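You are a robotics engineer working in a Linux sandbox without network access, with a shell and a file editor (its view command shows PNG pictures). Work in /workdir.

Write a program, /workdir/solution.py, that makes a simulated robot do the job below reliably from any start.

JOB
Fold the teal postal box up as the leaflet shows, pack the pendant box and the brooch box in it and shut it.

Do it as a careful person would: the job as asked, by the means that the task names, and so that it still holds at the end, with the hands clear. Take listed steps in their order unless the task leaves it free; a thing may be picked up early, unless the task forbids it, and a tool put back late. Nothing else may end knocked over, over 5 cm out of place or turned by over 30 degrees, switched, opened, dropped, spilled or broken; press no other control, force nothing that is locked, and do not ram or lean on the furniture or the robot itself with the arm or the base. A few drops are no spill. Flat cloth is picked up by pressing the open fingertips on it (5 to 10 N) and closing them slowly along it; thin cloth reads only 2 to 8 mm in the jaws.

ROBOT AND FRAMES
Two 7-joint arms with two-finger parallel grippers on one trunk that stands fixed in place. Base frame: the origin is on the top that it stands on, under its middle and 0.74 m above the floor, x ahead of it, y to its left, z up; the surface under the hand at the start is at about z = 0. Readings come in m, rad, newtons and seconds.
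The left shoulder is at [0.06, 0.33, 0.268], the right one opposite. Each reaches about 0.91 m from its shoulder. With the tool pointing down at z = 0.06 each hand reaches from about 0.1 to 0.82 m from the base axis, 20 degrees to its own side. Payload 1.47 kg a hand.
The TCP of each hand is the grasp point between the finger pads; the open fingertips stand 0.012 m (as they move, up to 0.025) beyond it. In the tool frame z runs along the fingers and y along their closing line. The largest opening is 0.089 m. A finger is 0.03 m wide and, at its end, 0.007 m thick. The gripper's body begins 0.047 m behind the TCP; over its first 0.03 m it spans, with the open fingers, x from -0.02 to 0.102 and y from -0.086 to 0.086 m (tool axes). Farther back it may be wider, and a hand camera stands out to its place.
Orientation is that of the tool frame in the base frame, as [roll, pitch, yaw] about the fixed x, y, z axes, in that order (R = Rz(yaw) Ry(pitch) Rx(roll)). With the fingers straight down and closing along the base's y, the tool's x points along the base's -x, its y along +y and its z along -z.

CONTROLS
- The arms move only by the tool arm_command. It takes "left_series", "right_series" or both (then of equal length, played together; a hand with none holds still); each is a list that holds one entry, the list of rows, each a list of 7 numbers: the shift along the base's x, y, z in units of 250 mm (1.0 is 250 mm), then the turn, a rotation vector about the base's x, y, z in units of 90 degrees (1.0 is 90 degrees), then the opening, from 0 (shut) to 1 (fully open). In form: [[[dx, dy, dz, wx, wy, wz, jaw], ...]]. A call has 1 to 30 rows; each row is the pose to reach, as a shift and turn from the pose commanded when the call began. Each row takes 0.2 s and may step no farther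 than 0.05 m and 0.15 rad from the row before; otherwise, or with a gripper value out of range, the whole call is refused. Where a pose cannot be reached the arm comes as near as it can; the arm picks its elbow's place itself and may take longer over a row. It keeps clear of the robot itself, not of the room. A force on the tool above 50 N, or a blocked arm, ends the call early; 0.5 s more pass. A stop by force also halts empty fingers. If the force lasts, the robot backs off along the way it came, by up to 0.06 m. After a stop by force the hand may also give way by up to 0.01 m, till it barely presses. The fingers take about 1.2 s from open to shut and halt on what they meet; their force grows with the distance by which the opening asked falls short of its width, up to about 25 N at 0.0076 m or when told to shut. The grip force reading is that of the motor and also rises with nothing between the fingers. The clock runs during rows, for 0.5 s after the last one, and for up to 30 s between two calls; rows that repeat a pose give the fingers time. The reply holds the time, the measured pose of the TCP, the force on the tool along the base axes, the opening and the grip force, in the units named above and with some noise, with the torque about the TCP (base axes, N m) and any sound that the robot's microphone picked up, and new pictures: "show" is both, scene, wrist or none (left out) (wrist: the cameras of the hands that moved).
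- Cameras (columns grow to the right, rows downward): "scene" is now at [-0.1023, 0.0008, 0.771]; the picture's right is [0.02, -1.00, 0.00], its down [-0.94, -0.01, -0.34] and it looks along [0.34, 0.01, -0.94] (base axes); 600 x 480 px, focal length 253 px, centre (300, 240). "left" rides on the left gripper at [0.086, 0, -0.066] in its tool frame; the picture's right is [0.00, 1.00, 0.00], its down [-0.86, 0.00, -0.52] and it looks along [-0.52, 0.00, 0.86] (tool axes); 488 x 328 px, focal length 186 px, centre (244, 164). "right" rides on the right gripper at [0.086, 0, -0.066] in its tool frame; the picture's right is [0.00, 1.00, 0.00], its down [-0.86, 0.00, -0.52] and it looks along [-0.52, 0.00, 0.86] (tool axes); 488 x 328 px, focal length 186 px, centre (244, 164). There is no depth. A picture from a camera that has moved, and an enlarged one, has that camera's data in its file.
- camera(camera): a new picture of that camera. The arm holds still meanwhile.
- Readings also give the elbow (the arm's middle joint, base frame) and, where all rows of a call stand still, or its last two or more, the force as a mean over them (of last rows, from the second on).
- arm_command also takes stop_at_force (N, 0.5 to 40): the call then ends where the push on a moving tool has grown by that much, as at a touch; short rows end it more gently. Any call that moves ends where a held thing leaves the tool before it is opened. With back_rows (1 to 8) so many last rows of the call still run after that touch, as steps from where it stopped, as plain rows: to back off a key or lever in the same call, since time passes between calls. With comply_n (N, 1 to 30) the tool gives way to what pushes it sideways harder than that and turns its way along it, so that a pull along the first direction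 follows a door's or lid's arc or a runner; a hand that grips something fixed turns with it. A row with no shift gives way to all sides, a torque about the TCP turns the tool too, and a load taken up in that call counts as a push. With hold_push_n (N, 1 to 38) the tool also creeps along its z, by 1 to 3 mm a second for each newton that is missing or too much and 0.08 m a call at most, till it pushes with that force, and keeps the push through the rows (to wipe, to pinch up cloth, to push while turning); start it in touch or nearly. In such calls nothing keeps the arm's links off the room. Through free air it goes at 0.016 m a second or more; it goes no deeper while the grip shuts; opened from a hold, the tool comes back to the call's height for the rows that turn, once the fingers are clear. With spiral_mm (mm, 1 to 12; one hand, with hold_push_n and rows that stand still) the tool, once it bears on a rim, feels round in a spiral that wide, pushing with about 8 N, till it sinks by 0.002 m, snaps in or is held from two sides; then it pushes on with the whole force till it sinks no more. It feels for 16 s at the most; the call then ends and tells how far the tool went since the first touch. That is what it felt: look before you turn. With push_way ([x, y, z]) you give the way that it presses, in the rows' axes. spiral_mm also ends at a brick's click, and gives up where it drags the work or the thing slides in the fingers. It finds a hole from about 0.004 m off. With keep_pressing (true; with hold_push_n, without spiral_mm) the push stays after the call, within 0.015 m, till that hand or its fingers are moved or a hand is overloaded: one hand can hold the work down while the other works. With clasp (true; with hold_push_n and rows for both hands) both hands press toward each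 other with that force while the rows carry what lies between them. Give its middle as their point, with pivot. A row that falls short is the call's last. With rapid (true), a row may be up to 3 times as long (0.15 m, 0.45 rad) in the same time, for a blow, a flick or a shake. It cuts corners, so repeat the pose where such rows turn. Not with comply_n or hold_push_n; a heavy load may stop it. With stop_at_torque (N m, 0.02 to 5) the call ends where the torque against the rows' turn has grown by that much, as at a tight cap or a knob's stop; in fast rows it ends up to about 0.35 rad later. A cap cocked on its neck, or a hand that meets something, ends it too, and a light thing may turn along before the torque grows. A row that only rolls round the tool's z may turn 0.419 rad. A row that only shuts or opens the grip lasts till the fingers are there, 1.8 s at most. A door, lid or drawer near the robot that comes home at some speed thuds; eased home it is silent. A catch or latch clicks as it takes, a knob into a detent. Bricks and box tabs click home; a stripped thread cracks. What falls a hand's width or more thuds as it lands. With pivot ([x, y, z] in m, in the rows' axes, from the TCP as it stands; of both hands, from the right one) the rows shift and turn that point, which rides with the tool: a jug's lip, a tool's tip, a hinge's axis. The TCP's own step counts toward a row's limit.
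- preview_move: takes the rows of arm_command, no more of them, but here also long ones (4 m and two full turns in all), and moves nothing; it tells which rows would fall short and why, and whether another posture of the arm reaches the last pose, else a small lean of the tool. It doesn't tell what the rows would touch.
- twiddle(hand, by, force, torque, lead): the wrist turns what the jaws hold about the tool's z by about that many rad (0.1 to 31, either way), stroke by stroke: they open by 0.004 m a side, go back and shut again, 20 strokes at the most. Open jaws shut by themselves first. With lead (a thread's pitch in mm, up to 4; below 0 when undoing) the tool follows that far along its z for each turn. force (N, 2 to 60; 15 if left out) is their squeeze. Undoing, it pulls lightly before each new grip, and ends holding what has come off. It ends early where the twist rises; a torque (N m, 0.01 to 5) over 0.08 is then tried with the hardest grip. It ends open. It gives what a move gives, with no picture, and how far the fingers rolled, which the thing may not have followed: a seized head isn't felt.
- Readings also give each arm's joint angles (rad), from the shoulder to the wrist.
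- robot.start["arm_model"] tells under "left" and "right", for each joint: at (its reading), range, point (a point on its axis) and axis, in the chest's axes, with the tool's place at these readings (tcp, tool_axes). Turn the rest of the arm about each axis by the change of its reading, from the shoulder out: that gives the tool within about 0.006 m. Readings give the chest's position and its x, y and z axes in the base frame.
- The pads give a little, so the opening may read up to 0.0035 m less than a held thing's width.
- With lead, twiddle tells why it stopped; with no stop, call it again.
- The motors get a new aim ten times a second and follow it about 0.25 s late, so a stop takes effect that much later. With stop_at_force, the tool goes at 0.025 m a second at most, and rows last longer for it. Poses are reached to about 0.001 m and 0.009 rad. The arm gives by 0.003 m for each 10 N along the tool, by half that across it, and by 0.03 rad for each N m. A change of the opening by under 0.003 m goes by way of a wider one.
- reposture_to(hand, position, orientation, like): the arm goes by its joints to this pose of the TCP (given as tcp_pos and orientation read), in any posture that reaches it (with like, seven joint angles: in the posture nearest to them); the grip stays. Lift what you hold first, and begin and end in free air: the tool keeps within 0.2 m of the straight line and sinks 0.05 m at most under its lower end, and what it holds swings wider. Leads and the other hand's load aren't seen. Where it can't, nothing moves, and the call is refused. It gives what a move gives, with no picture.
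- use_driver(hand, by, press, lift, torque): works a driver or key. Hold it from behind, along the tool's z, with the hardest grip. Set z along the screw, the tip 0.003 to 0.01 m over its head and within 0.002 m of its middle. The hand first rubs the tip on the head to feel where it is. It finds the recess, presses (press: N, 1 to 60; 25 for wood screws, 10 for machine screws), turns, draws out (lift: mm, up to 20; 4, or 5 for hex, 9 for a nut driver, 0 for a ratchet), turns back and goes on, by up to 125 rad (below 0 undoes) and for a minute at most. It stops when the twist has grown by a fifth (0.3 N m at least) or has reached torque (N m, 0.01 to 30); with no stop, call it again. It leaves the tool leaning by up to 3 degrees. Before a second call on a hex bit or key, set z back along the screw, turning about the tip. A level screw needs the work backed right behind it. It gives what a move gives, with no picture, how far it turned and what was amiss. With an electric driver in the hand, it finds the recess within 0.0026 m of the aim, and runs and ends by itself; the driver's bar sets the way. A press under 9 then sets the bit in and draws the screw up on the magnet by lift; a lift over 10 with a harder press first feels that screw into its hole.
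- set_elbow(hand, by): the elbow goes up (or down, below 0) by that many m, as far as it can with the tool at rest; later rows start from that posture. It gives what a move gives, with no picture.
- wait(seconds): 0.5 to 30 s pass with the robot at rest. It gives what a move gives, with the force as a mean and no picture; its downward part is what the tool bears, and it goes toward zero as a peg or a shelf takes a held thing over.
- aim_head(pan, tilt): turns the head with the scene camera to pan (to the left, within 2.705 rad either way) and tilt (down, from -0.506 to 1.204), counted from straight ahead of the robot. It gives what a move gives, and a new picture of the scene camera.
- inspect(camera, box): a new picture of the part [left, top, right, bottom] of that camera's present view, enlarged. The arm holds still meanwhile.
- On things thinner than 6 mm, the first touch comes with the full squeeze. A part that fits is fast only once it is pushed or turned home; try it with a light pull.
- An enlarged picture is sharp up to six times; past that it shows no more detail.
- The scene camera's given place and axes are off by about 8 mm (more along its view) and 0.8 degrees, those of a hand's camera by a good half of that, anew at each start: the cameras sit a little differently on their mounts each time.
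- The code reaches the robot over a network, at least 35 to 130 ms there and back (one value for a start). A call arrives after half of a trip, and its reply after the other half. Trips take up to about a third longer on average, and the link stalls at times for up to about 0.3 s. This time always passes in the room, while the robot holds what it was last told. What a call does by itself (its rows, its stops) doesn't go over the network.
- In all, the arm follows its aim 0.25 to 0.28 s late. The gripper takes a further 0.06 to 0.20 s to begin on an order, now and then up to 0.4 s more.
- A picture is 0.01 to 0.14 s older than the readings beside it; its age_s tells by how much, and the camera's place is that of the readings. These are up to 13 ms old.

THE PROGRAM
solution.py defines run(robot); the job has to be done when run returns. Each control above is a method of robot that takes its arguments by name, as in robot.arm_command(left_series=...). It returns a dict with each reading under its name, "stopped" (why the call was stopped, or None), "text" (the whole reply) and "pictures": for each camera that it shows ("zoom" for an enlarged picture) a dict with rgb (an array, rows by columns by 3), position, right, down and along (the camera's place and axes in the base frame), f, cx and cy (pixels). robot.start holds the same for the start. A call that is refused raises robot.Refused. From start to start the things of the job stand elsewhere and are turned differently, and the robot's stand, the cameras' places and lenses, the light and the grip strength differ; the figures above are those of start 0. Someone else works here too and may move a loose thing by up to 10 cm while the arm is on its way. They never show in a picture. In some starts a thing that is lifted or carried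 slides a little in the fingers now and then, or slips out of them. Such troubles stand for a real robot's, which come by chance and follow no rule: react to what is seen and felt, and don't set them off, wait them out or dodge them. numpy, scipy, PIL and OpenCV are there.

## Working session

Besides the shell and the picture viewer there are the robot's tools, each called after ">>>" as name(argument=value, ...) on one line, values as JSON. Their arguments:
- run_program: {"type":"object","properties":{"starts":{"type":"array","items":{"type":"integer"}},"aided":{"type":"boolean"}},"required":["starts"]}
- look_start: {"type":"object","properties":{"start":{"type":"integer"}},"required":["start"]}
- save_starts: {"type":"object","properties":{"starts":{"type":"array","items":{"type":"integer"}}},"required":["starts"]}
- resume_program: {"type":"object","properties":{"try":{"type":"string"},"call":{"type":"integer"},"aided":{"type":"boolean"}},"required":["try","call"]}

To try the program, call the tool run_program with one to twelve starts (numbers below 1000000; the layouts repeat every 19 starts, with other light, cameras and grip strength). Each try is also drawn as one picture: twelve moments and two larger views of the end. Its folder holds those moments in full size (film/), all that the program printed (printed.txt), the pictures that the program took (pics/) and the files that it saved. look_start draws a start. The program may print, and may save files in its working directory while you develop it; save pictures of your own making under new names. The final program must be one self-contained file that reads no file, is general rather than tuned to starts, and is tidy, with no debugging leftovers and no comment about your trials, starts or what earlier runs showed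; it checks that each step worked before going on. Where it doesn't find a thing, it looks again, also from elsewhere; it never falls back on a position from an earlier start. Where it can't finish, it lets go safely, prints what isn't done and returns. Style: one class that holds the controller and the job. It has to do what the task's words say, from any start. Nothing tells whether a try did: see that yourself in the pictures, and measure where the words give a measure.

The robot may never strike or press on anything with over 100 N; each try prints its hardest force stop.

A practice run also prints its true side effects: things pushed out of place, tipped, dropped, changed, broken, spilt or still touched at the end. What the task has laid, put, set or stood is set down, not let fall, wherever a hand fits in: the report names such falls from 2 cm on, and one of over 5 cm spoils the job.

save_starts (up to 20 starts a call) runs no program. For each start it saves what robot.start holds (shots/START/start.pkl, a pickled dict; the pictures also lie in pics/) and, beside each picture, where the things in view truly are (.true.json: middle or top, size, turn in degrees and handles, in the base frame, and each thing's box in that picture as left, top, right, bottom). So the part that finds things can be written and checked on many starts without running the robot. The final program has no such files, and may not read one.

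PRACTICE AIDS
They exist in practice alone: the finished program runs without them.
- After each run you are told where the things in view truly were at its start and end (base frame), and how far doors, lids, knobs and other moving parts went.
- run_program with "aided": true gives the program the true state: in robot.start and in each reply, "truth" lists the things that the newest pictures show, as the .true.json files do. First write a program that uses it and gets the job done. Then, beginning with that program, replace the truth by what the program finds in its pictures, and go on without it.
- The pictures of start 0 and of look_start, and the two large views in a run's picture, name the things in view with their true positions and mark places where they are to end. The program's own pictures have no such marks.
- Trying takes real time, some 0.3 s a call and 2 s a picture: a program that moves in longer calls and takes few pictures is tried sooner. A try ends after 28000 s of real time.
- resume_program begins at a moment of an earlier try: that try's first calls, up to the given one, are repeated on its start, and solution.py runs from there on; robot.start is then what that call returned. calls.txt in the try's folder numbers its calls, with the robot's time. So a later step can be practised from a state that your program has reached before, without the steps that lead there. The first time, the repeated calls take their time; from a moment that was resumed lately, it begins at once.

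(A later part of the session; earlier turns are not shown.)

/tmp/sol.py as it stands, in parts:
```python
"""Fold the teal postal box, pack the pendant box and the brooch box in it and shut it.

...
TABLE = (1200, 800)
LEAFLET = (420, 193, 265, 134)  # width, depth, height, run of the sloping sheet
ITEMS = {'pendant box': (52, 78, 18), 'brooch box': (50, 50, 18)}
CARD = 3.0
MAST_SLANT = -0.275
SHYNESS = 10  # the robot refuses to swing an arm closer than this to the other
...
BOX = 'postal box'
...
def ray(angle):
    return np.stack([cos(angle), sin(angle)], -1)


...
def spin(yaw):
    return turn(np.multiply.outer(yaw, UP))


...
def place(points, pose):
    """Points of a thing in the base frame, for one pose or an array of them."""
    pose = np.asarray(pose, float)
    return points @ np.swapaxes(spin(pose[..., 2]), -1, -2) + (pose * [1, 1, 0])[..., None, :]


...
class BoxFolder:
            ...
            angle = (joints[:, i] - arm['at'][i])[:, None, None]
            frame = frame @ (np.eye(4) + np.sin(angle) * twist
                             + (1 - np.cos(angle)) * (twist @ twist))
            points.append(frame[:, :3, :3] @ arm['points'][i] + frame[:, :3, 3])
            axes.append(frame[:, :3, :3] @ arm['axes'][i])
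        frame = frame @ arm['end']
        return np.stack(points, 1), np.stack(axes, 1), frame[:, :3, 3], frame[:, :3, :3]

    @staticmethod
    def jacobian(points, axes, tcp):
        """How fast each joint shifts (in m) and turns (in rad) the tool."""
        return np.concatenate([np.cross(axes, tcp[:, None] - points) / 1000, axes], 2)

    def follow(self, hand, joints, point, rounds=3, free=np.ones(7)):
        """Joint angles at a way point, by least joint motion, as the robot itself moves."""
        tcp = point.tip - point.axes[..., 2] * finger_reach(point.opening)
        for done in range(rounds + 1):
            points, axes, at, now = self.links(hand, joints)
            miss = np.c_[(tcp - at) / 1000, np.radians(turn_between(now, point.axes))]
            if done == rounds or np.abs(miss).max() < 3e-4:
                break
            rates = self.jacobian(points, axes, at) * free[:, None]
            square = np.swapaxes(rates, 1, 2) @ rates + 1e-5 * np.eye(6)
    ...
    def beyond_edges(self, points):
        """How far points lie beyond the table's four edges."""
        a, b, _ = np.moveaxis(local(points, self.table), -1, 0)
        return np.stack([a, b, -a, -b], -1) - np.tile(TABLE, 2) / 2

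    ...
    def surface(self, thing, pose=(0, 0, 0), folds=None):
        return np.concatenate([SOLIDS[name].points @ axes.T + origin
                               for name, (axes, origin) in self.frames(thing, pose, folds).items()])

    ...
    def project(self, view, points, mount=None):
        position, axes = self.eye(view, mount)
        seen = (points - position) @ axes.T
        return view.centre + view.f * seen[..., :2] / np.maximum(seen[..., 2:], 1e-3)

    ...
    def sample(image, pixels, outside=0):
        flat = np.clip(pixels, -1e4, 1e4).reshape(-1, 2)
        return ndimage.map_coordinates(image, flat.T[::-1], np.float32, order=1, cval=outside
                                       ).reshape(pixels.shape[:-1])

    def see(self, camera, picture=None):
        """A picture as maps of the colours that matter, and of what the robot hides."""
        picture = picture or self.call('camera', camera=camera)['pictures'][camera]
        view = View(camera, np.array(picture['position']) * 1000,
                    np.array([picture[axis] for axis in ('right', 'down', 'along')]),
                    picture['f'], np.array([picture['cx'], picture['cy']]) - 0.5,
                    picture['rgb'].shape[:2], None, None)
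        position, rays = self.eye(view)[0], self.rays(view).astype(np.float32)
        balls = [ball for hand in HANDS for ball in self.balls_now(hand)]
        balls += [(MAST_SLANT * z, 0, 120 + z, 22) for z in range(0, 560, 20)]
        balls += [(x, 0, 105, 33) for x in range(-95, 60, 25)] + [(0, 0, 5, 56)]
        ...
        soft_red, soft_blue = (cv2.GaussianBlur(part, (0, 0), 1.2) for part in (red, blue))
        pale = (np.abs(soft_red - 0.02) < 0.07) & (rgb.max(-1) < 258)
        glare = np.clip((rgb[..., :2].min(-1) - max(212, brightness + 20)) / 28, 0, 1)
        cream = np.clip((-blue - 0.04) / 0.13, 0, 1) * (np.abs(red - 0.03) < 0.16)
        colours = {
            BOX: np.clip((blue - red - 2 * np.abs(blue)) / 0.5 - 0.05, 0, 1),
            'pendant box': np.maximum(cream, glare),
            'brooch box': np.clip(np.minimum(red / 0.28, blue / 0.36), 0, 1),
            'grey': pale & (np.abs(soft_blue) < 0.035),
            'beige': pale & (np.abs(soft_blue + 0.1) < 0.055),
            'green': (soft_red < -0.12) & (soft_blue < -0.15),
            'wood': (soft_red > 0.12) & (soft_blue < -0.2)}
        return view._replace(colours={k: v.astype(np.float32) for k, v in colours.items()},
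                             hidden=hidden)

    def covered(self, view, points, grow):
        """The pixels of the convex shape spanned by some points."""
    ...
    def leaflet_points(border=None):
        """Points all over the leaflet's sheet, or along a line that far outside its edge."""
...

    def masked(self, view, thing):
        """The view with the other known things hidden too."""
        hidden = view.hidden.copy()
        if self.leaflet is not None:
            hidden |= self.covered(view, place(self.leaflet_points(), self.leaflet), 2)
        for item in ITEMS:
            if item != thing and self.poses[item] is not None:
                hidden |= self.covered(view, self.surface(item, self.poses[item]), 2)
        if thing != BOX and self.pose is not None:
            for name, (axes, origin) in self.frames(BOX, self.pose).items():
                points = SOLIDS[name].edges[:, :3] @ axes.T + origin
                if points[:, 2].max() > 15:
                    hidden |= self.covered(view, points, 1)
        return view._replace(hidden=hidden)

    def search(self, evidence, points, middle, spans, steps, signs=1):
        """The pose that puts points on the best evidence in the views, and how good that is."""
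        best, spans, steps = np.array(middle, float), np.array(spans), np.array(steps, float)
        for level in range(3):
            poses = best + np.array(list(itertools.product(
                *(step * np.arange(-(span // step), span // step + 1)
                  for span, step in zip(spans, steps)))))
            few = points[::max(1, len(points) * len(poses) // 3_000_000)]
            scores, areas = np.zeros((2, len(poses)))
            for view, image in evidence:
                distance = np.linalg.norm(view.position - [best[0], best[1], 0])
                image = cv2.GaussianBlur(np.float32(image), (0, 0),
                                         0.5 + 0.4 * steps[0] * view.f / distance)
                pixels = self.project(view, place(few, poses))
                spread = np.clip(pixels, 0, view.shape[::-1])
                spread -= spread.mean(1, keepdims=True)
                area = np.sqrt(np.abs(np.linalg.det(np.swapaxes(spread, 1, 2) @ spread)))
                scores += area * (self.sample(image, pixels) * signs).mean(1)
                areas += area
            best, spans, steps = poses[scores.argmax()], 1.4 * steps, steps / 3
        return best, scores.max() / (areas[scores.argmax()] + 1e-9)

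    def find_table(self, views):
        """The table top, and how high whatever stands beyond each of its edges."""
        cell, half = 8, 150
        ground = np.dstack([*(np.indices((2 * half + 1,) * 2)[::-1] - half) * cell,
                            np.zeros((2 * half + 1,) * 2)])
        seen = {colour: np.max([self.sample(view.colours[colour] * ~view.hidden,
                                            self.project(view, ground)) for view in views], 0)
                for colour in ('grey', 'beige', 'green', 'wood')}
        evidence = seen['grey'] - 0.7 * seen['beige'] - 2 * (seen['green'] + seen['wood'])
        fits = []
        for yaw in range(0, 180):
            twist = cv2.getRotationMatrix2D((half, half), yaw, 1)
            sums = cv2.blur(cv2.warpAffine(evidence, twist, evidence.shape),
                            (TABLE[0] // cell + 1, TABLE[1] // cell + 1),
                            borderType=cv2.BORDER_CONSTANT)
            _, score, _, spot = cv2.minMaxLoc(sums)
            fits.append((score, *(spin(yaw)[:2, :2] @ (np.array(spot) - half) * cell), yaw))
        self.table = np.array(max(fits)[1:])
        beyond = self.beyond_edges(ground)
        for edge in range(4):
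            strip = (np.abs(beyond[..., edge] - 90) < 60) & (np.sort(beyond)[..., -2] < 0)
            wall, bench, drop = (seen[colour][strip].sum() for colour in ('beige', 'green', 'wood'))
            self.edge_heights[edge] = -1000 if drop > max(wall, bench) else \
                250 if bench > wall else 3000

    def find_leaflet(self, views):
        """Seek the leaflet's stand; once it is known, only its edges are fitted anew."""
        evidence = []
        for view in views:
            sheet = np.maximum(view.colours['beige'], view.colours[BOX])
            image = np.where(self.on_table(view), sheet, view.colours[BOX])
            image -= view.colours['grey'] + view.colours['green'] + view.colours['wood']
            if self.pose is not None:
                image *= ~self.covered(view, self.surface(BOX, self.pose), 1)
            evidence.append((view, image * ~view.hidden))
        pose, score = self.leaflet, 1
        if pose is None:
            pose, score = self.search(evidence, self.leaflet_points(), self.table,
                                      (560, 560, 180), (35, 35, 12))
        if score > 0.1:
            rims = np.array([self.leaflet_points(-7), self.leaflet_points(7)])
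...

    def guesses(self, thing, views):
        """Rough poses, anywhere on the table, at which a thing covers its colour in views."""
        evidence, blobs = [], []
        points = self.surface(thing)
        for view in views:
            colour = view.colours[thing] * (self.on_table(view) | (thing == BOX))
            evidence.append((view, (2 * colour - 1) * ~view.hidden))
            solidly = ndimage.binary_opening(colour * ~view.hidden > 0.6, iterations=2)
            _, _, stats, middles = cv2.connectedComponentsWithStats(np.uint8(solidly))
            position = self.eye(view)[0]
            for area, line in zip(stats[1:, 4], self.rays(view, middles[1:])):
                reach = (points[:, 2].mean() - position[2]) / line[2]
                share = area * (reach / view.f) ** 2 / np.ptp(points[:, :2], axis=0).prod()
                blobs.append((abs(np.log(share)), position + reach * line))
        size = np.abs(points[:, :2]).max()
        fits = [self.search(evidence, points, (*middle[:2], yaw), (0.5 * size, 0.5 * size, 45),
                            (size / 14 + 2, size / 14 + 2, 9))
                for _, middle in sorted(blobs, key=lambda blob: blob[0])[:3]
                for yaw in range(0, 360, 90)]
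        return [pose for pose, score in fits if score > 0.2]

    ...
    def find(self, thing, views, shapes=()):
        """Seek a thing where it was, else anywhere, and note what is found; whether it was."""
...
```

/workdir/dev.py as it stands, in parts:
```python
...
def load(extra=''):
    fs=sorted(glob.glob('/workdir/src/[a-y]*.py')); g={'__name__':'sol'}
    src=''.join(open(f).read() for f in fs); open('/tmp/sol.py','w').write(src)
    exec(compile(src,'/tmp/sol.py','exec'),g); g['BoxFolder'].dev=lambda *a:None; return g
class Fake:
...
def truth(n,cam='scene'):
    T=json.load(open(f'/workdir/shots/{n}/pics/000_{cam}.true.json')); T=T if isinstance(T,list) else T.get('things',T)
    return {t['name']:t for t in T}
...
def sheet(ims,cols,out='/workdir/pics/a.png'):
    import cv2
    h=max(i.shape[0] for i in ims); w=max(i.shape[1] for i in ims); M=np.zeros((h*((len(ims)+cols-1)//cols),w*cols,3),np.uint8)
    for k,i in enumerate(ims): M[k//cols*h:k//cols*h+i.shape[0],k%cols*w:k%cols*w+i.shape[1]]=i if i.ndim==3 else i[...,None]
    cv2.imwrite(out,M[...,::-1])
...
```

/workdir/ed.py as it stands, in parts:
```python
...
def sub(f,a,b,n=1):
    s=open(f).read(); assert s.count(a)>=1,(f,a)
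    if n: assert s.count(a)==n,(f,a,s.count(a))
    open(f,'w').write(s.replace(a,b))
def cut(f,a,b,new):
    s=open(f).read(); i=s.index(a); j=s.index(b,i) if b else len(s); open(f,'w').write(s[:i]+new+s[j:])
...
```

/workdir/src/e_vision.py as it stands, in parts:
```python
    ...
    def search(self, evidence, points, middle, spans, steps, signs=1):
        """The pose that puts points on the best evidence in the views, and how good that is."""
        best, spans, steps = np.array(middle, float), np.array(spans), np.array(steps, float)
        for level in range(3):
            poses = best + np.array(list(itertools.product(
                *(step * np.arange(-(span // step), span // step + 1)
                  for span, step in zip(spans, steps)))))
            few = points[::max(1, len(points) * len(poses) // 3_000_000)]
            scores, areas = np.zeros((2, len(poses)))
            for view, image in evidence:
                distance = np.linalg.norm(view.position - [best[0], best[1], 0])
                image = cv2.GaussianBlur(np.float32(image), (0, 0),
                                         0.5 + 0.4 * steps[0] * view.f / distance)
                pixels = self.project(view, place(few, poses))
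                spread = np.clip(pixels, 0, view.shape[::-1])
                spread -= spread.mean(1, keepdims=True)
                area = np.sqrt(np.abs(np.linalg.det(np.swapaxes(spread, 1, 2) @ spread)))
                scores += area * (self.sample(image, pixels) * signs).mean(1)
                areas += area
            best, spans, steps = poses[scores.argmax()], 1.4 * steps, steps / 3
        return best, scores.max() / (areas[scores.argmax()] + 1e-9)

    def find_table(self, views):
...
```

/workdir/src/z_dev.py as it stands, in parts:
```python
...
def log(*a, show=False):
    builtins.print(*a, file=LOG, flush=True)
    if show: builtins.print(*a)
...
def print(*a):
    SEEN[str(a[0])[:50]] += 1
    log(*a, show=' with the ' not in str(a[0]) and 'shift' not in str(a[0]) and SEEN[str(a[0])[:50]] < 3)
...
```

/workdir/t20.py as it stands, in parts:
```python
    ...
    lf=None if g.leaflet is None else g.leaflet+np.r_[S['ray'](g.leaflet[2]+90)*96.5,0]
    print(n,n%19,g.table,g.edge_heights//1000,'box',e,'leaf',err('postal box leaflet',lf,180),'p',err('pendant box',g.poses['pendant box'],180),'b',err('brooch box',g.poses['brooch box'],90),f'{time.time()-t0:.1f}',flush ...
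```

View /workdir/pics/a.png

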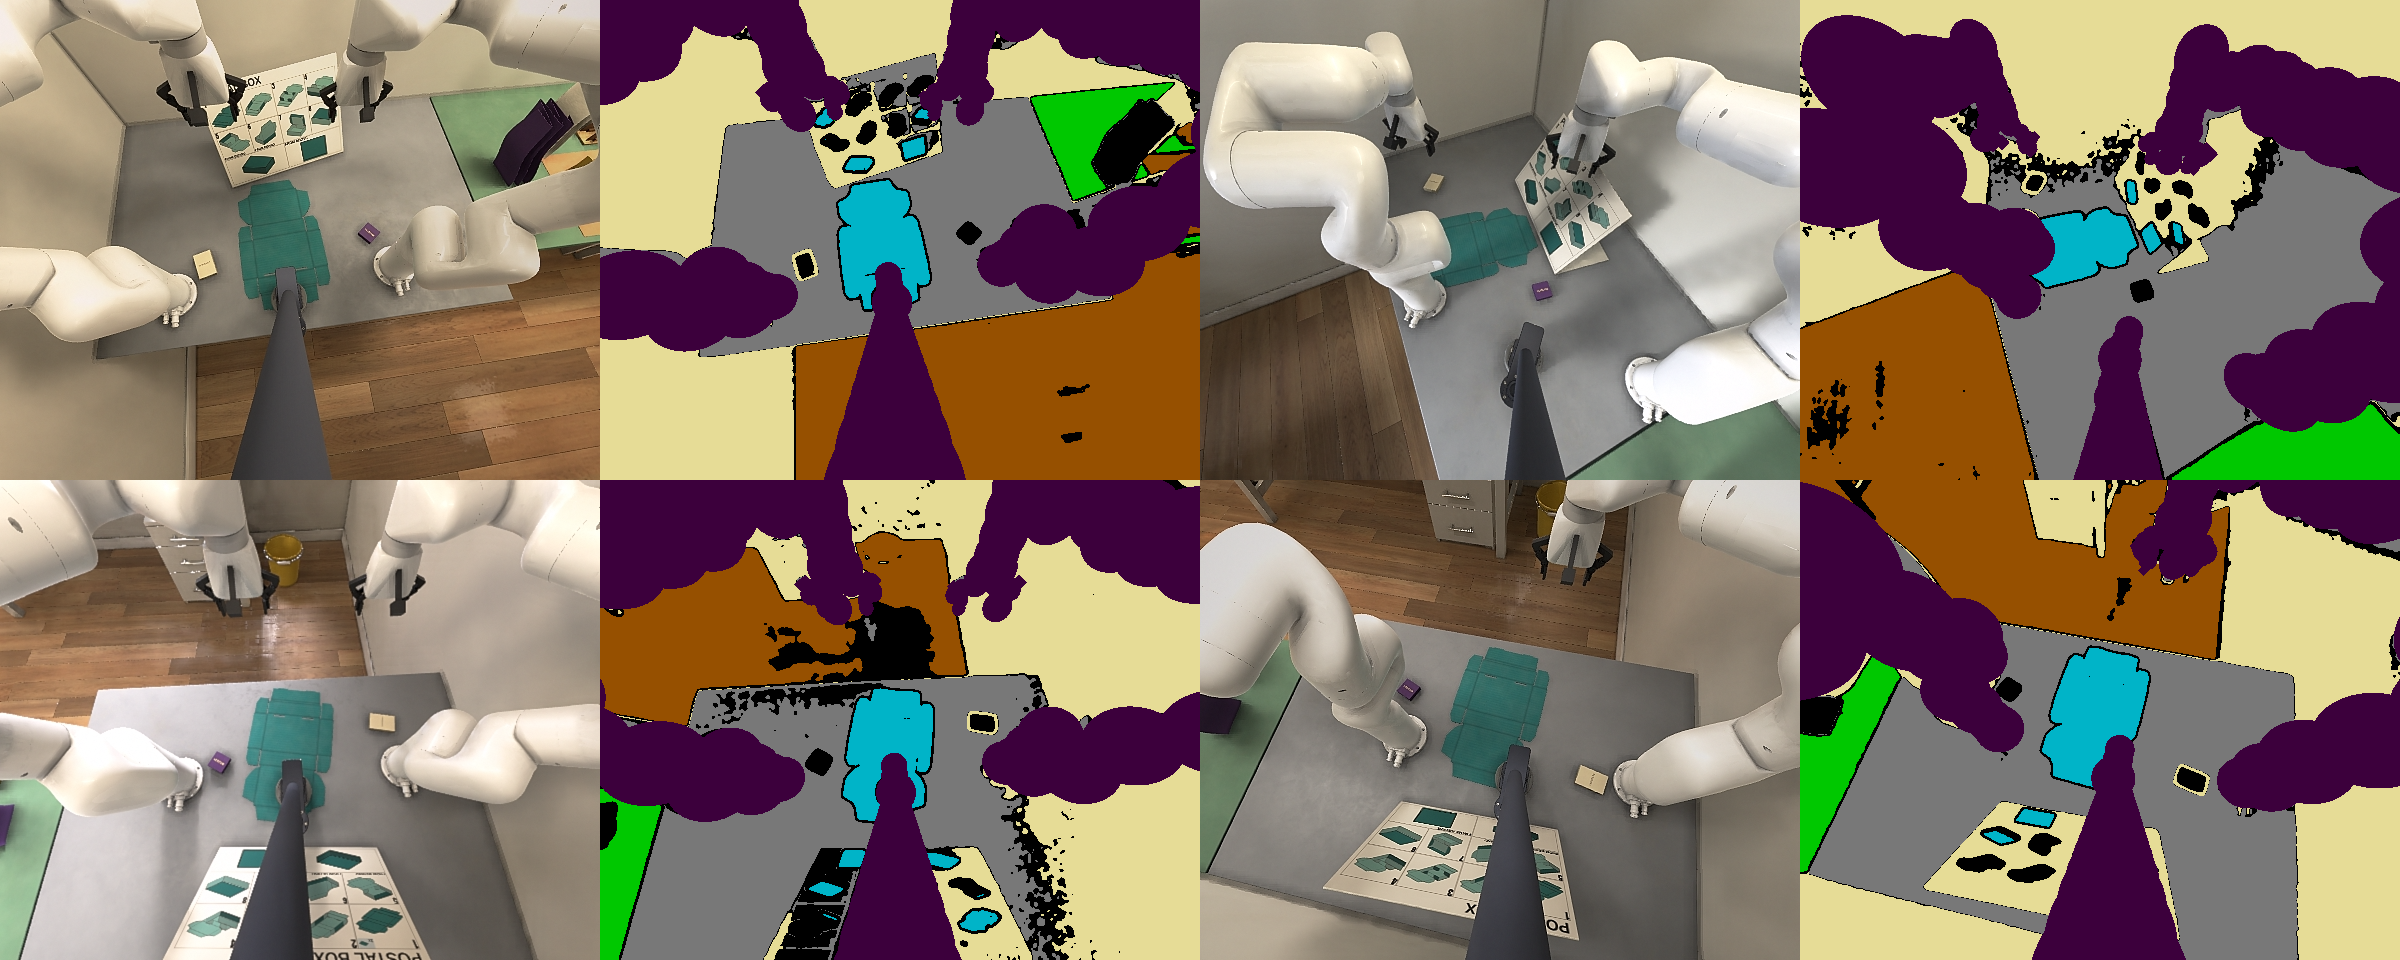

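```bash
cd /workdir && cat > t22.py <<'EOF'
from dev import *; import cv2,os
S=load(); ims=[]; acc=[];wt=[]
for n in sorted(int(d) for d in os.listdir('shots')):
    r=Fake(n); T=truth(n)
    if 'postal box leaflet' not in T or n%19 in (6,9): continue
    g=S['BoxFolder'](r); p=r.start['pictures']['scene']
    v=g.see('scene',p)
    t=T['postal box leaflet']; c=np.array(t['centre'][:2])*1000
    yaw=t['yaw']
    pose=np.r_[c-S['ray'](yaw+90)*96.5,yaw]
    a,b=np.meshgrid(np.arange(-240,241,1.),np.arange(330,-31,-1.)); L=np.hypot(134,265)
    P=np.stack([a,b*134/L,b*265/L],-1); px=g.project(v,S['place'](P.reshape(-1,3),pose)).reshape(*a.shape,2)
    im=np.dstack([g.sample(p['rgb'][...,k].astype('f4'),px) for k in range(3)]); h=g.sample(v.hidden.astype('f4'),px,1)>0
    if len(ims)<7 and n>18: ims.append(im.astype('u1'))
    acc.append(im*~h[...,None]); wt.append(~h)
M=(np.sum(acc,0)/np.maximum(np.sum(wt,0),1)[...,None]).astype('u1').copy()
for x in range(-200,201,50): cv2.line(M,(x+240,0),(x+240,8),(255,0,0)); cv2.putText(M,str(x),(x+225,20),0,.35,(255,0,0))
for y in range(0,301,50): cv2.line(M,(0,330-y),(8,330-y),(255,0,0)); cv2.putText(M,str(y),(8,333-y),0,.35,(255,0,0))
print(len(acc)); sheet(ims+[M],4)
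EOF
export OMP_NUM_THREADS=1; python t22.py
```

```text
33
```

View /workdir/pics/a.png

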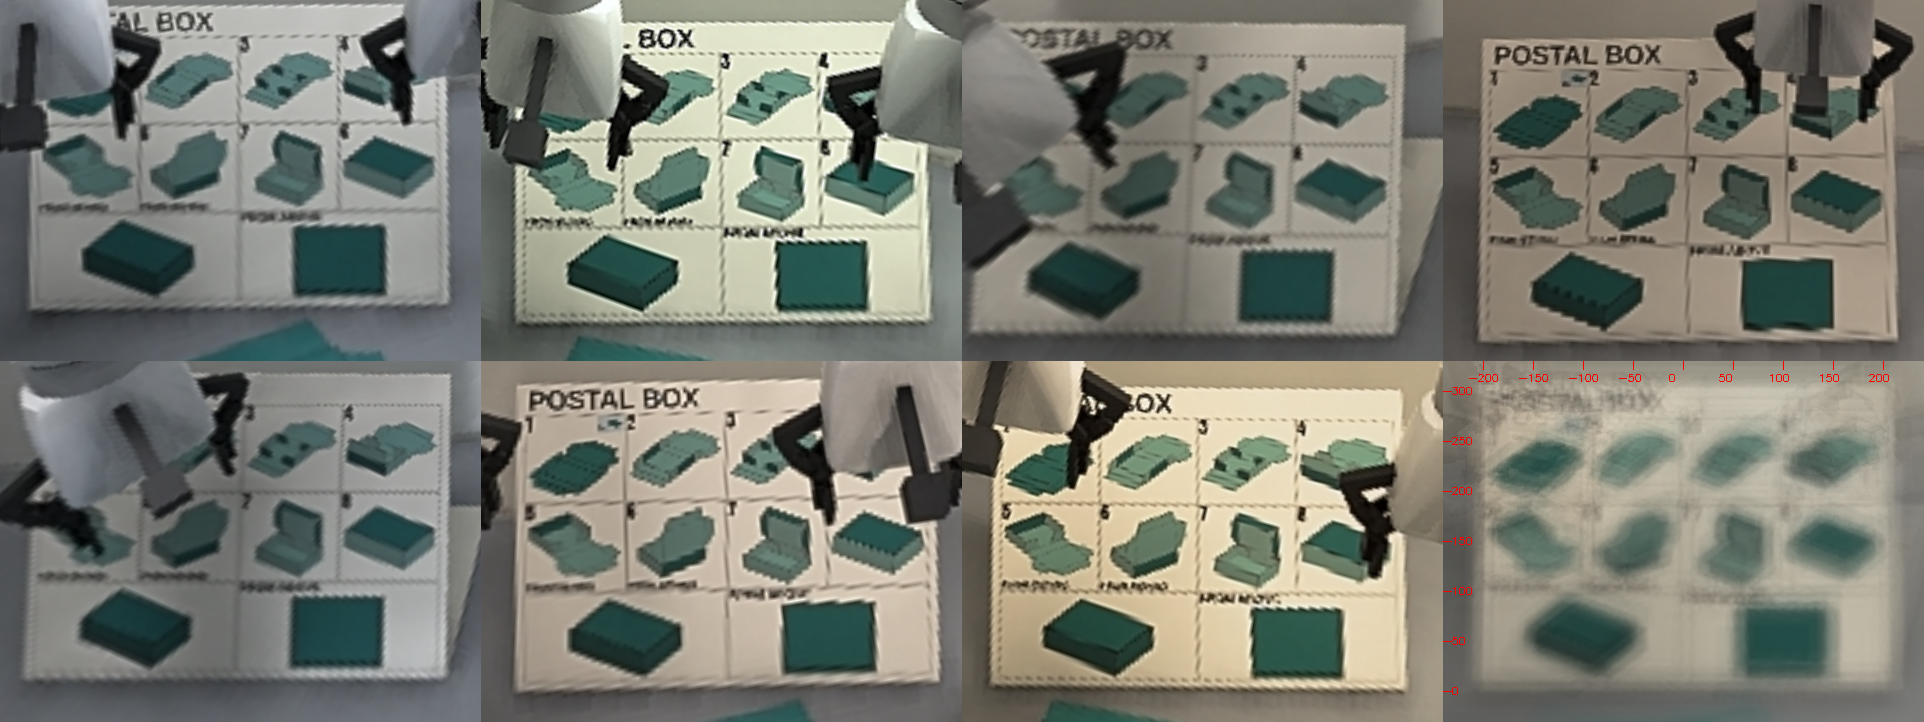

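```bash
cd /workdir && cat ed.py && grep -h "LEAFLET" runs/0[67]*/log.txt | awk '{print $3,$4,$5,$6}' | tr -d '[]' | sort | uniq -c | sort -rn | head -30; for s in 4 7 8 23 26 27; do echo $s; grep -h LEAFLET runs/*_start$s/log.txt | head -1; done
```

```text
"edit helpers"
def sub(f,a,b,n=1):
    s=open(f).read(); assert s.count(a)>=1,(f,a)
    if n: assert s.count(a)==n,(f,a,s.count(a))
    open(f,'w').write(s.replace(a,b))
def cut(f,a,b,new):
    s=open(f).read(); i=s.index(a); j=s.index(b,i) if b else len(s); open(f,'w').write(s[:i]+new+s[j:])
A,B,C,D,E,F,G,H,I,Z=[f'/workdir/src/{n}.py' for n in 'a_head b_class c_arms d_shape e_vision f_motion g_plan h_tasks i_job z_dev'.split()]
      4  499. 26. -144.
      3 547. -34. -76. est
      3 537. 116. -83. est
      3 500. 141. -83. est
      2 544. 11. -98. est
      2 -238. 1. 86. est
      2 -236. 38. 74. est
      2 -225. -69. 93. est
      2 -192. 30. 95. est
      2  516. -48. -140.
      2  498. -56. -149.
      1 547. -33. -76. est
      1 -262. 38. 98. est
      1 -248. 31. 93. est
      1 -204. 70. 92. est
      1 -203. -48. 89. est
      1 -177. -66. 93. est
      1  549. 12. -100.
      1  521. 6. -143.
      1  515. 12. -143.
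4
   LEAFLET 87 [-238.    1.   86.] est err [1.5 7.6] 4.9
7
   LEAFLET 152 [-225.  -69.   93.] est err [-2.1  1.8] 0.3
8
   LEAFLET 391 [-236.   38.   74.] est err [3.8 9.3] 4.2
23
   LEAFLET 233 [-238.    1.   86.] est err [1.7 9. ] 4.7
26
   LEAFLET 427 [-225.  -69.   93.] est err [3.8 2. ] 0.3
27
   LEAFLET 405 [-236.   38.   74.] est err [1.1 1.6] 0.0
```

```bash
cd /workdir && python - <<'EOF'
from ed import *
sub(A,"""LEAFLET = (420, 193, 265, 134)  # width, depth, height, run of the sloping sheet
""","""LEAFLET = (420, 193, 265, 134)  # width, depth, height, run of the sloping sheet
DRAWINGS = [(-101, 50, 70), (101, 50, 70),  # on the sheet: across, up and half the width
            *itertools.product((-148, -49, 49, 148), (143, 230), [50])]
""")
sub(E,"""            'grey': pale &""","""            'shade': np.log(rgb.sum(-1)),
            'grey': pale &""")
cut(E,"    @staticmethod\n    def leaflet_points","    def masked",'''    @staticmethod
    def on_leaflet(spots=((-210, 0), (210, 0), (-210, 297), (210, 297))):
        """Spots on the leaflet's sheet, else its corners, in the frame of its stand."""
        *_, height, run = LEAFLET
        return np.array(spots) @ [(1, 0, 0), np.array([0, run, height]) / np.hypot(run, height)]

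''')
sub(E,"place(self.leaflet_points(), self.leaflet)","place(self.on_leaflet(), self.leaflet)")
sub(E,"""            few = points[::max(1, len(points) * len(poses) // 3_000_000)]
""","""            few = slice(0, None, max(1, len(points) * len(poses) // 3_000_000))
""")
sub(E,"place(few, poses))","place(points[few], poses))")
sub(E,"""(self.sample(image, pixels) * signs).mean(1)""","""(self.sample(image, pixels) * signs[few]).mean(1)""")
sub(E,"""        best, spans, steps = np.array(middle, float), np.array(spans), np.array(steps, float)
""","""        best, spans, steps = np.array(middle, float), np.array(spans), np.array(steps, float)
        signs = signs * np.ones(len(points))
""")
cut(E,"    def find_table","    def guesses",'''    def find_table(self, views):
        """The table top, and how high whatever stands beyond each of its edges."""
        cell, half = 8, 150
        ground = np.dstack([*(np.indices((2 * half + 1,) * 2)[::-1] - half) * cell,
                            np.zeros((2 * half + 1,) * 2)])
        seen, lines = dict.fromkeys(('grey', 'beige', 'green', 'wood'), 0), []
        for view in views:
            pixels = self.project(view, ground)
            shown = self.sample(view.hidden, pixels, 1) < 0.01
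            seen = {colour: np.maximum(known, self.sample(view.colours[colour], pixels) * shown)
                    for colour, known in seen.items()}
            shade = cv2.GaussianBlur(self.sample(view.colours['shade'], pixels), (0, 0), 0.8)
            slope = np.stack(np.gradient(shade), -1) @ [1j, 1]
            # Squared, the slope tells which way an edge runs, whichever side is the brighter.
            lines.append(slope ** 2 / (abs(slope) ** 2 + 0.02 ** 2)
                         * ndimage.binary_erosion(shown, iterations=3))
        lines = np.take_along_axis(np.array(lines), np.abs(lines).argmax(0)[None], 0)[0]
        evidence = seen['grey'] - 0.7 * seen['beige'] - 2 * (seen['green'] + seen['wood'])
        top = np.ones((TABLE[1] // cell + 1, TABLE[0] // cell + 1))
        rim = np.zeros_like(top)
        rim[:, [0, -1]], rim[[0, -1]] = 1, -1
        fits = []
        for yaw in range(0, 180):
            twist = cv2.getRotationMatrix2D((half, half), yaw, 1)
            edges = (lines * np.exp(-2j * np.radians(yaw))).real
            sums = sum(cv2.filter2D(cv2.warpAffine(np.float32(image), twist, image.shape), -1,
                                    kernel / np.abs(kernel).sum(), borderType=cv2.BORDER_CONSTANT)
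                       for image, kernel in ((evidence, top), (edges, rim)))
            _, score, _, spot = cv2.minMaxLoc(sums)
            fits.append((score, *(spin(yaw)[:2, :2] @ (np.array(spot) - half) * cell), yaw))
        self.table = np.array(max(fits)[1:])
        beyond = self.beyond_edges(ground)
        for edge in range(4):
            strip = (np.abs(beyond[..., edge] - 90) < 60) & (np.sort(beyond)[..., -2] < 0)
            grey, beige, bench, drop = (shares[strip].sum() for shares in seen.values())
            self.edge_heights[edge] = (3000 if grey + beige >= bench + drop else
                                       250 if bench > 0.15 * drop else -1000)

    def find_leaflet(self, views):
        """Seek the leaflet's stand, by the teal drawings on its sheet."""
        evidence = []
        for view in views:
            shown = ~view.hidden
            if self.pose is not None:
                shown &= ~self.covered(view, self.surface(BOX, self.pose), 1)
            evidence.append((view, np.minimum(3 * view.colours[BOX], 1) * shown))
        spots = [(across, up) + share * ray(angle) * (half, 45) for share in (0.4, 1)
                 for across, up, half in DRAWINGS for angle in range(0, 360, 33)]
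        pose, score = self.search(evidence, self.on_leaflet(spots), self.table, (560, 560, 180),
                                  (25, 25, 8), np.repeat([1, -1], len(spots) // 2))
        self.leaf_score = score
        if score > 0.1:
            self.leaflet = pose

''')
EOF
cat > t20.py <<'EOF'
from dev import *; import cv2,os
S=load(); ims=[]
LB={1:(-192,30,95),10:(-248,31,93),11:(-262,38,98),12:(-203,-48,89),13:(-177,-66,93),17:(-204,70,92),18:(-189,-41,98),4:(-238,1,86),7:(-225,-69,93),8:(-236,38,74)}
ids=[int(a) for a in sys.argv[1:]]
for n in ids:
    t0=time.time(); r=Fake(n); T=truth(n); g=S['BoxFolder'](r); p=r.start['pictures']['scene']
    if n%19 in LB: T['postal box leaflet']=dict(centre=np.array(LB[n%19][:2])/1000,yaw=LB[n%19][2])
    for _ in range(2):
        v=g.see('scene',p); g.find_table([v])
    t1=time.time()
    g.find('postal box',[v])
    def err(k,pose,per=360):
        if pose is None: return np.full(3,np.nan)
        d=pose-np.r_[np.array(T[k]['centre'][:2])*1000,T[k]['yaw']]; d[2]=S['wrap'](d[2],per); return d
    e=err('teal postal box',g.pose); t2=time.time()
    g.find_leaflet([v])
    lf=None if g.leaflet is None else g.leaflet+np.r_[S['ray'](g.leaflet[2]+90)*96.5,0]
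    f=lambda x:' '.join('%.0f'%a for a in x)
    print(n,n%19,'T',f(g.table-np.nan_to_num(e)),'|',f(g.edge_heights//1000),'| L',f(err('postal box leaflet',lf)-e),'s%.2f'%g.leaf_score,f't{t1-t0:.0f},{time.time()-t2:.0f}',flush=True)
EOF
export OMP_NUM_THREADS=1; timeout 300 python t20.py 40 120 156 131 37 21
```

```text
40 2 T 318 -45 90 | 3 -1 0 3 | L 1 6 -1 s0.16 t3,1
120 6 T 102 -333 134 | -1 3 3 3 | L -152 -129 11 s0.10 t3,1
156 4 T -15 52 91 | 0 3 3 -1 | L 15 -8 -10 s0.14 t3,1
131 17 T 14 96 91 | 0 3 3 -1 | L nan nan nan s0.08 t3,1
37 18 T 28 16 90 | 0 3 3 -1 | L -7 -1 -0 s0.16 t3,1
21 2 T 314 -45 90 | 3 -1 0 3 | L 5 -2 0 s0.13 t3,1
```

```bash
cd /workdir && cat > t21.py <<'EOF'
from dev import *; import cv2,os
S=load(); ims=[]
for n in map(int,sys.argv[1:]):
    r=Fake(n); T=truth(n); g=S['BoxFolder'](r); p=r.start['pictures']['scene']
    for _ in range(2):
        v=g.see('scene',p); g.find_table([v])
    g.find('postal box',[v]); g.find_leaflet([v])
    im=p['rgb'].copy(); im[v.hidden]//=2
    cv2.polylines(im,[g.project(v,S['place'](np.array([[600,400,0],[-600,400,0],[-600,-400,0],[600,-400,0]]),g.table)).round().astype('i4')],True,(255,0,0))
    if g.leaflet is not None: cv2.polylines(im,[g.project(v,S['place'](g.on_leaflet()[[0,1,3,2]],g.leaflet)).round().astype('i4')],True,(255,0,0))
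    e=(np.minimum(3*v.colours['postal box'],1)*255).astype('u1')
    cell,half=8,150
    ground = np.dstack([*(np.indices((2 * half + 1,) * 2)[::-1] - half) * cell, np.zeros((2 * half + 1,) * 2)])
    px=g.project(v,ground); shade = cv2.GaussianBlur(g.sample(v.colours['shade'], px), (0, 0), 0.8); slope = np.stack(np.gradient(shade), -1) @ [1j, 1]
    L=slope ** 2 / (abs(slope) ** 2 + 0.02 ** 2)*(g.sample(v.hidden,px,1)<.01)
    hsv=np.dstack([np.angle(L)%(2*np.pi)/2/np.pi*180,np.full(L.shape,255),abs(L)*255]).astype('u1')
    ims+= [im,e,cv2.resize(cv2.cvtColor(hsv,cv2.COLOR_HSV2RGB),(480,480))]
sheet(ims,3)
EOF
export OMP_NUM_THREADS=1; python t21.py 120 131
```

```text
(no output)
```

View /workdir/pics/a.png

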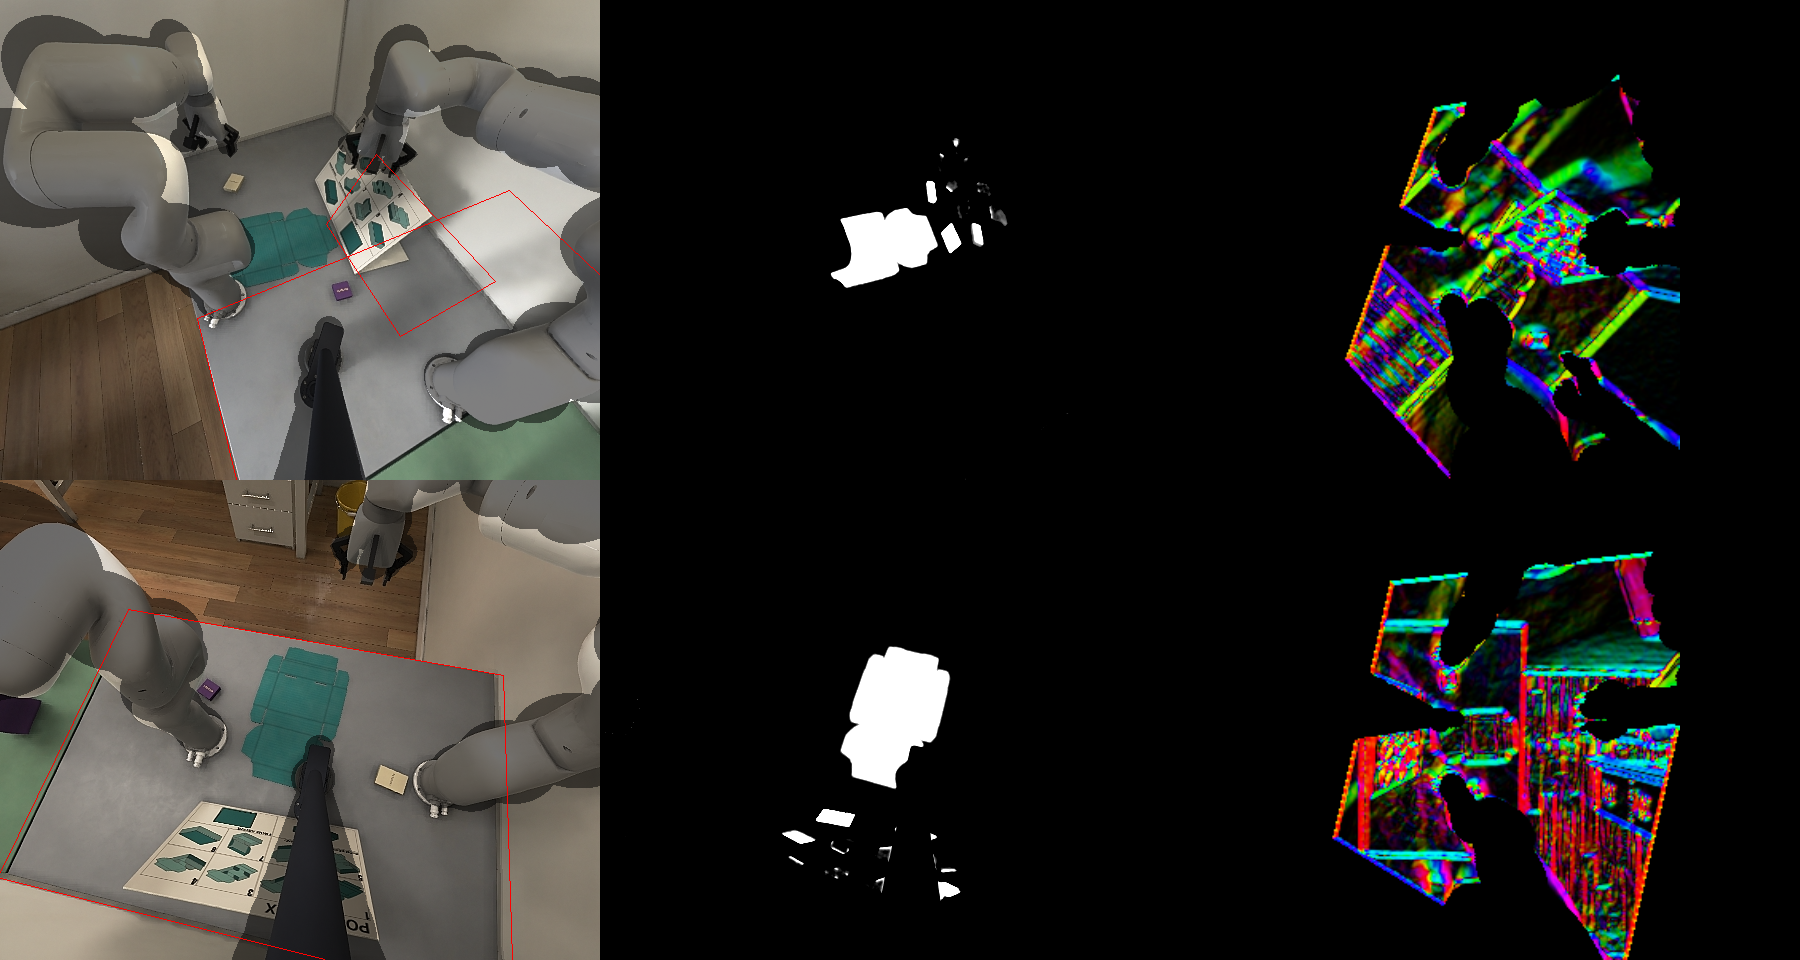

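```bash
cd /workdir && python - <<'EOF'
from ed import *
sub(E,"""            'shade': np.log""","""            'drawing': np.clip(np.minimum(blue - red, -red) / 0.12 - 0.3, 0, 1),
            'shade': np.log""")
sub(E,"np.minimum(3 * view.colours[BOX], 1) * shown","view.colours['drawing'] * shown")
sub(E,"""        evidence = seen['grey'] - 0.7 * seen['beige'] - 2 * (seen['green'] + seen['wood'])
""","""        evidence = (0.4 * seen['grey'] - 0.2 * seen['beige'] + 2 * seen[BOX]
                    - 2 * (seen['green'] + seen['wood']))
""")
sub(E,"dict.fromkeys(('grey', 'beige', 'green', 'wood'), 0)","dict.fromkeys(('grey', 'beige', 'green', 'wood', BOX), 0)")
sub(E,"grey, beige, bench, drop = (","grey, beige, bench, drop, _ = (")
EOF
cat > all20.sh <<'EOF'
export OMP_NUM_THREADS=1; ids=$(ls shots | sort -n); n=$(echo $ids | wc -w); h=$((n/2))
(python t20.py $(echo $ids | cut -d' ' -f1-$h) > /tmp/a1.txt &  python t20.py $(echo $ids | cut -d' ' -f$((h+1))-) > /tmp/a2.txt; wait)
cat /tmp/a1.txt /tmp/a2.txt | sort -k2,2n -k1,1n > /tmp/a.txt
python - <<'EOT'
import numpy as np
R=[l.replace('|','').split() for l in open('/tmp/a.txt')]
D=np.array([[float(x) for x in (r[0],r[1],*r[3:10],*r[11:14],r[14][1:])] for r in R])
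for k in np.unique(D[:,1]):
    d=D[D[:,1]==k]; m=np.nanmedian(d,0)
    print(int(k),'table',m[2:5],'spread',np.abs(d[:,2:5]-m[2:5]).max(0),'edges',set(map(lambda x:tuple(int(a) for a in x),d[:,5:9])),'leaf med',m[9:12],'max',np.abs(d[:,9:12]).max(0),'score',d[:,12].min(),d[:,12].max())
EOT
EOF
sh all20.sh
```

```text
0 table [310. -50.  90.] spread [11.  5.  1.] edges {(3, -1, 0, 3)} leaf med [ 4. -7.  0.] max [ 6. 11.  1.] score 0.29 0.34
1 table [ 34. 102.  90.] spread [5. 9. 1.] edges {(0, 3, 3, -1)} leaf med [-8.  0.  0.] max [9. 7. 1.] score 0.21 0.24
2 table [313.5 -53.   90.5] spread [ 4.5 16.   0.5] edges {(3, -1, 0, 3)} leaf med [ 0.5 -2.5  0. ] max [11. 10.  1.] score 0.29 0.39
3 table [330.  93.  45.] spread [10. 10.  1.] edges {(3, -1, 0, 3), (3, -1, 3, 3)} leaf med [ -6. -11.   1.] max [172. 113.   4.] score 0.18 0.34
4 table [-14.  52.  91.] spread [ 5. 15.  1.] edges {(0, 3, 3, -1)} leaf med [-7.  3.  2.] max [9. 8. 2.] score 0.22 0.27
5 table [314.  44.  90.] spread [ 9. 14.  1.] edges {(3, -1, 0, 3)} leaf med [ 0. -1.  1.] max [ 6. 10.  2.] score 0.26 0.38
6 table [337.  164.5  43.5] spread [17.   8.5  0.5] edges {(3, -1, 0, 3), (3, -1, 3, 3)} leaf med [-152.5 -127.     2. ] max [171. 132.   4.] score 0.18 0.31
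7 table [-14.5   7.5  90. ] spread [4.5 7.5 1. ] edges {(0, 3, 3, -1)} leaf med [  10.  -194.5    2.5] max [ 14. 198.   3.] score 0.2 0.24
8 table [-17.  50.  90.] spread [ 5. 13.  0.] edges {(0, 3, 3, -1)} leaf med [-1.   3.5  1. ] max [ 43. 189.   2.] score 0.19 0.22
9 table [265.5  93.5  90. ] spread [11.5  6.5  1. ] edges {(3, -1, 0, 3)} leaf med [ 5.  -1.5  2. ] max [13.  6.  2.] score 0.3 0.4
10 table [-18.5  47.5  89.5] spread [3.5 6.5 0.5] edges {(-1, 3, 3, -1), (0, 3, 3, -1)} leaf med [-6. -8.  0.] max [nan nan nan] score 0.09 0.21
11 table [-15.  54.  89.] spread [4. 7. 1.] edges {(-1, 3, 3, -1), (0, 3, 3, -1)} leaf med [  6. -11.   0.] max [ 17. 196.   7.] score 0.11 0.19
12 table [32.  1. 89.] spread [4. 8. 1.] edges {(0, 3, 3, -1)} leaf med [-6. -1.  0.] max [ 11. 200.   1.] score 0.18 0.24
13 table [28. -1. 90.] spread [ 7. 13.  1.] edges {(0, 3, 3, -1)} leaf med [  12. -192.    2.] max [nan nan nan] score 0.08 0.28
14 table [337.  90.  44.] spread [14. 26.  2.] edges {(3, -1, 0, 3)} leaf med [-3. -7.  0.] max [ 7. 11.  1.] score 0.25 0.31
16 table [313. -54.  90.] spread [ 5. 10.  1.] edges {(3, -1, 0, 3)} leaf med [ 1. -4.  2.] max [5. 9. 2.] score 0.31 0.36
17 table [35. 98. 90.] spread [21.  8.  1.] edges {(0, 3, 3, -1)} leaf med [-9.5  5.  -1. ] max [nan nan nan] score 0.13 0.23
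18 table [35. 10. 89.] spread [ 7. 12.  1.] edges {(0, 3, 3, -1)} leaf med [ -2. -43.   0.] max [ 87. 203.  33.] score 0.11 0.27
```

```bash
cd /workdir && python - <<'EOF'
from ed import *
sub(E,"""            best, spans, steps = poses[scores.argmax()], 1.4 * steps, steps / 3
        return best, scores.max() / (areas[scores.argmax()] + 1e-9)
""","""            scores /= areas + 1e-9
            best, spans, steps = poses[scores.argmax()], 1.4 * steps, steps / 3
        return best, scores.max()
""")
sub(E,"view.colours['drawing'] * shown","(2 * view.colours['drawing'] - 1) * shown")
sub(E,"np.repeat([1, -1], len(spots) // 2)","np.repeat([1, -0.7], len(spots) // 2)")
EOF
sh all20.sh; sort -k16,16 /tmp/a.txt | head -5
```

```text
0 table [310. -50.  90.] spread [11.  5.  1.] edges {(3, -1, 0, 3)} leaf med [ 5. -8.  0.] max [ 9. 12.  1.] score 0.47 0.55
1 table [ 34. 102.  90.] spread [5. 9. 1.] edges {(0, 3, 3, -1)} leaf med [-8.  2.  1.] max [88. 96. 75.] score 0.11 0.42
2 table [313.5 -53.   90.5] spread [ 4.5 16.   0.5] edges {(3, -1, 0, 3)} leaf med [ 2.  -5.5  0. ] max [8. 7. 2.] score 0.46 0.62
3 table [330.  93.  45.] spread [10. 10.  1.] edges {(3, -1, 0, 3), (3, -1, 3, 3)} leaf med [-2. -8.  1.] max [6. 9. 1.] score 0.43 0.54
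4 table [-14.  52.  91.] spread [ 5. 15.  1.] edges {(0, 3, 3, -1)} leaf med [-7.  1.  2.] max [nan nan nan] score 0.06 0.43
5 table [314.  44.  90.] spread [ 9. 14.  1.] edges {(3, -1, 0, 3)} leaf med [ 0. -2.  1.] max [5. 6. 2.] score 0.43 0.6
6 table [337.  164.5  43.5] spread [17.   8.5  0.5] edges {(3, -1, 0, 3), (3, -1, 3, 3)} leaf med [ -5.  -10.5   1. ] max [ 9. 13.  1.] score 0.37 0.52
7 table [-14.5   7.5  90. ] spread [4.5 7.5 1. ] edges {(0, 3, 3, -1)} leaf med [-7.5  2.   2. ] max [10.  4.  3.] score 0.36 0.4
8 table [-17.  50.  90.] spread [ 5. 13.  0.] edges {(0, 3, 3, -1)} leaf med [-1.   5.5  1. ] max [nan nan nan] score 0.08 0.34
9 table [265.5  93.5  90. ] spread [11.5  6.5  1. ] edges {(3, -1, 0, 3)} leaf med [ 5.  -1.5  1.5] max [13.  6.  2.] score 0.49 0.65
10 table [-18.5  47.5  89.5] spread [3.5 6.5 0.5] edges {(-1, 3, 3, -1), (0, 3, 3, -1)} leaf med [ 0.  -3.5  1. ] max [nan nan nan] score 0.09 0.35
11 table [-15.  54.  89.] spread [4. 7. 1.] edges {(-1, 3, 3, -1), (0, 3, 3, -1)} leaf med [-1.5 -8.   0. ] max [nan nan nan] score 0.09 0.31
12 table [32.  1. 89.] spread [4. 8. 1.] edges {(0, 3, 3, -1)} leaf med [-3.5  1.   0. ] max [nan nan nan] score 0.1 0.44
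13 table [28. -1. 90.] spread [ 7. 13.  1.] edges {(0, 3, 3, -1)} leaf med [-2.5  0.   0.5] max [nan nan nan] score 0.09 0.42
14 table [337.  90.  44.] spread [14. 26.  2.] edges {(3, -1, 0, 3)} leaf med [-3. -7.  0.] max [ 7. 12.  1.] score 0.42 0.48
16 table [313. -54.  90.] spread [ 5. 10.  1.] edges {(3, -1, 0, 3)} leaf med [ 1. -6.  2.] max [5. 7. 3.] score 0.49 0.6
17 table [35. 98. 90.] spread [21.  8.  1.] edges {(0, 3, 3, -1)} leaf med [-8.   1.5  0. ] max [nan nan nan] score 0.22 0.38
18 table [35. 10. 89.] spread [ 7. 12.  1.] edges {(0, 3, 3, -1)} leaf med [-9.  1.  0.] max [36. 14. 34.] score 0.15 0.42
11 11 T -15 48 90 | 0 3 3 -1 | L -1 -4 -0 s0.29 t4,1
117 3 T 330 86 44 | 3 -1 0 3 | L -2 -4 -0 s0.47 t4,1
130 16 T 311 -45 90 | 3 -1 0 3 | L -2 -7 -0 s0.54 t4,1
133 0 T 308 -50 89 | 3 -1 0 3 | L 7 -12 -0 s0.55 t4,1
147 14 T 349 75 42 | 3 -1 0 3 | L -7 -3 -0 s0.48 t3,1
```

```bash
cd /workdir && awk '{s=substr($(NF-1),2); if (s<0.3 || /nan/) print}' /tmp/a.txt; sed -i 's/np.minimum(3\*v.colours\[.postal box.\],1)/v.colours["drawing"]/; s/ims+= \[im,e,.*/ims+= [im,e]/; s/sheet(ims,3)/sheet(ims,4)/' t21.py; export OMP_NUM_THREADS=1; python t21.py $(awk '{s=substr($(NF-1),2); if (s<0.2) print $1}' /tmp/a.txt | head -4)
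```

```text
115 1 T 34 99 90 | 0 3 3 -1 | L -88 96 75 s0.11 t4,1
4 4 T -18 43 90 | 0 3 3 -1 | L nan nan nan s0.06 t4,1
23 4 T -14 53 90 | 0 3 3 -1 | L nan nan nan s0.07 t4,1
8 8 T -16 49 90 | 0 3 3 -1 | L nan nan nan s0.10 t4,1
103 8 T -18 51 90 | 0 3 3 -1 | L nan nan nan s0.08 t4,1
124 10 T -15 54 90 | -1 3 3 -1 | L nan nan nan s0.10 t4,1
162 10 T -18 52 90 | 0 3 3 -1 | L nan nan nan s0.09 t4,0
11 11 T -15 48 90 | 0 3 3 -1 | L -1 -4 -0 s0.29 t4,1
106 11 T -13 59 89 | 0 3 3 -1 | L -2 -10 1 s0.29 t4,1
125 11 T -18 58 90 | 0 3 3 -1 | L nan nan nan s0.09 t4,1
144 11 T -15 54 89 | -1 3 3 -1 | L -84 -48 -148 s0.12 t3,1
31 12 T 31 -4 89 | 0 3 3 -1 | L nan nan nan s0.10 t3,1
145 12 T 28 8 90 | 0 3 3 -1 | L 104 -34 126 s0.11 t3,1
32 13 T 24 -6 90 | 0 3 3 -1 | L -77 -35 31 s0.13 t4,1
146 13 T 27 -1 91 | 0 3 3 -1 | L nan nan nan s0.09 t3,1
131 17 T 14 96 91 | 0 3 3 -1 | L nan nan nan s0.22 t4,1
150 17 T 35 106 90 | 0 3 3 -1 | L -7 6 0 s0.27 t3,1
113 18 T 36 3 90 | 0 3 3 -1 | L -36 -14 34 s0.15 t4,1
```

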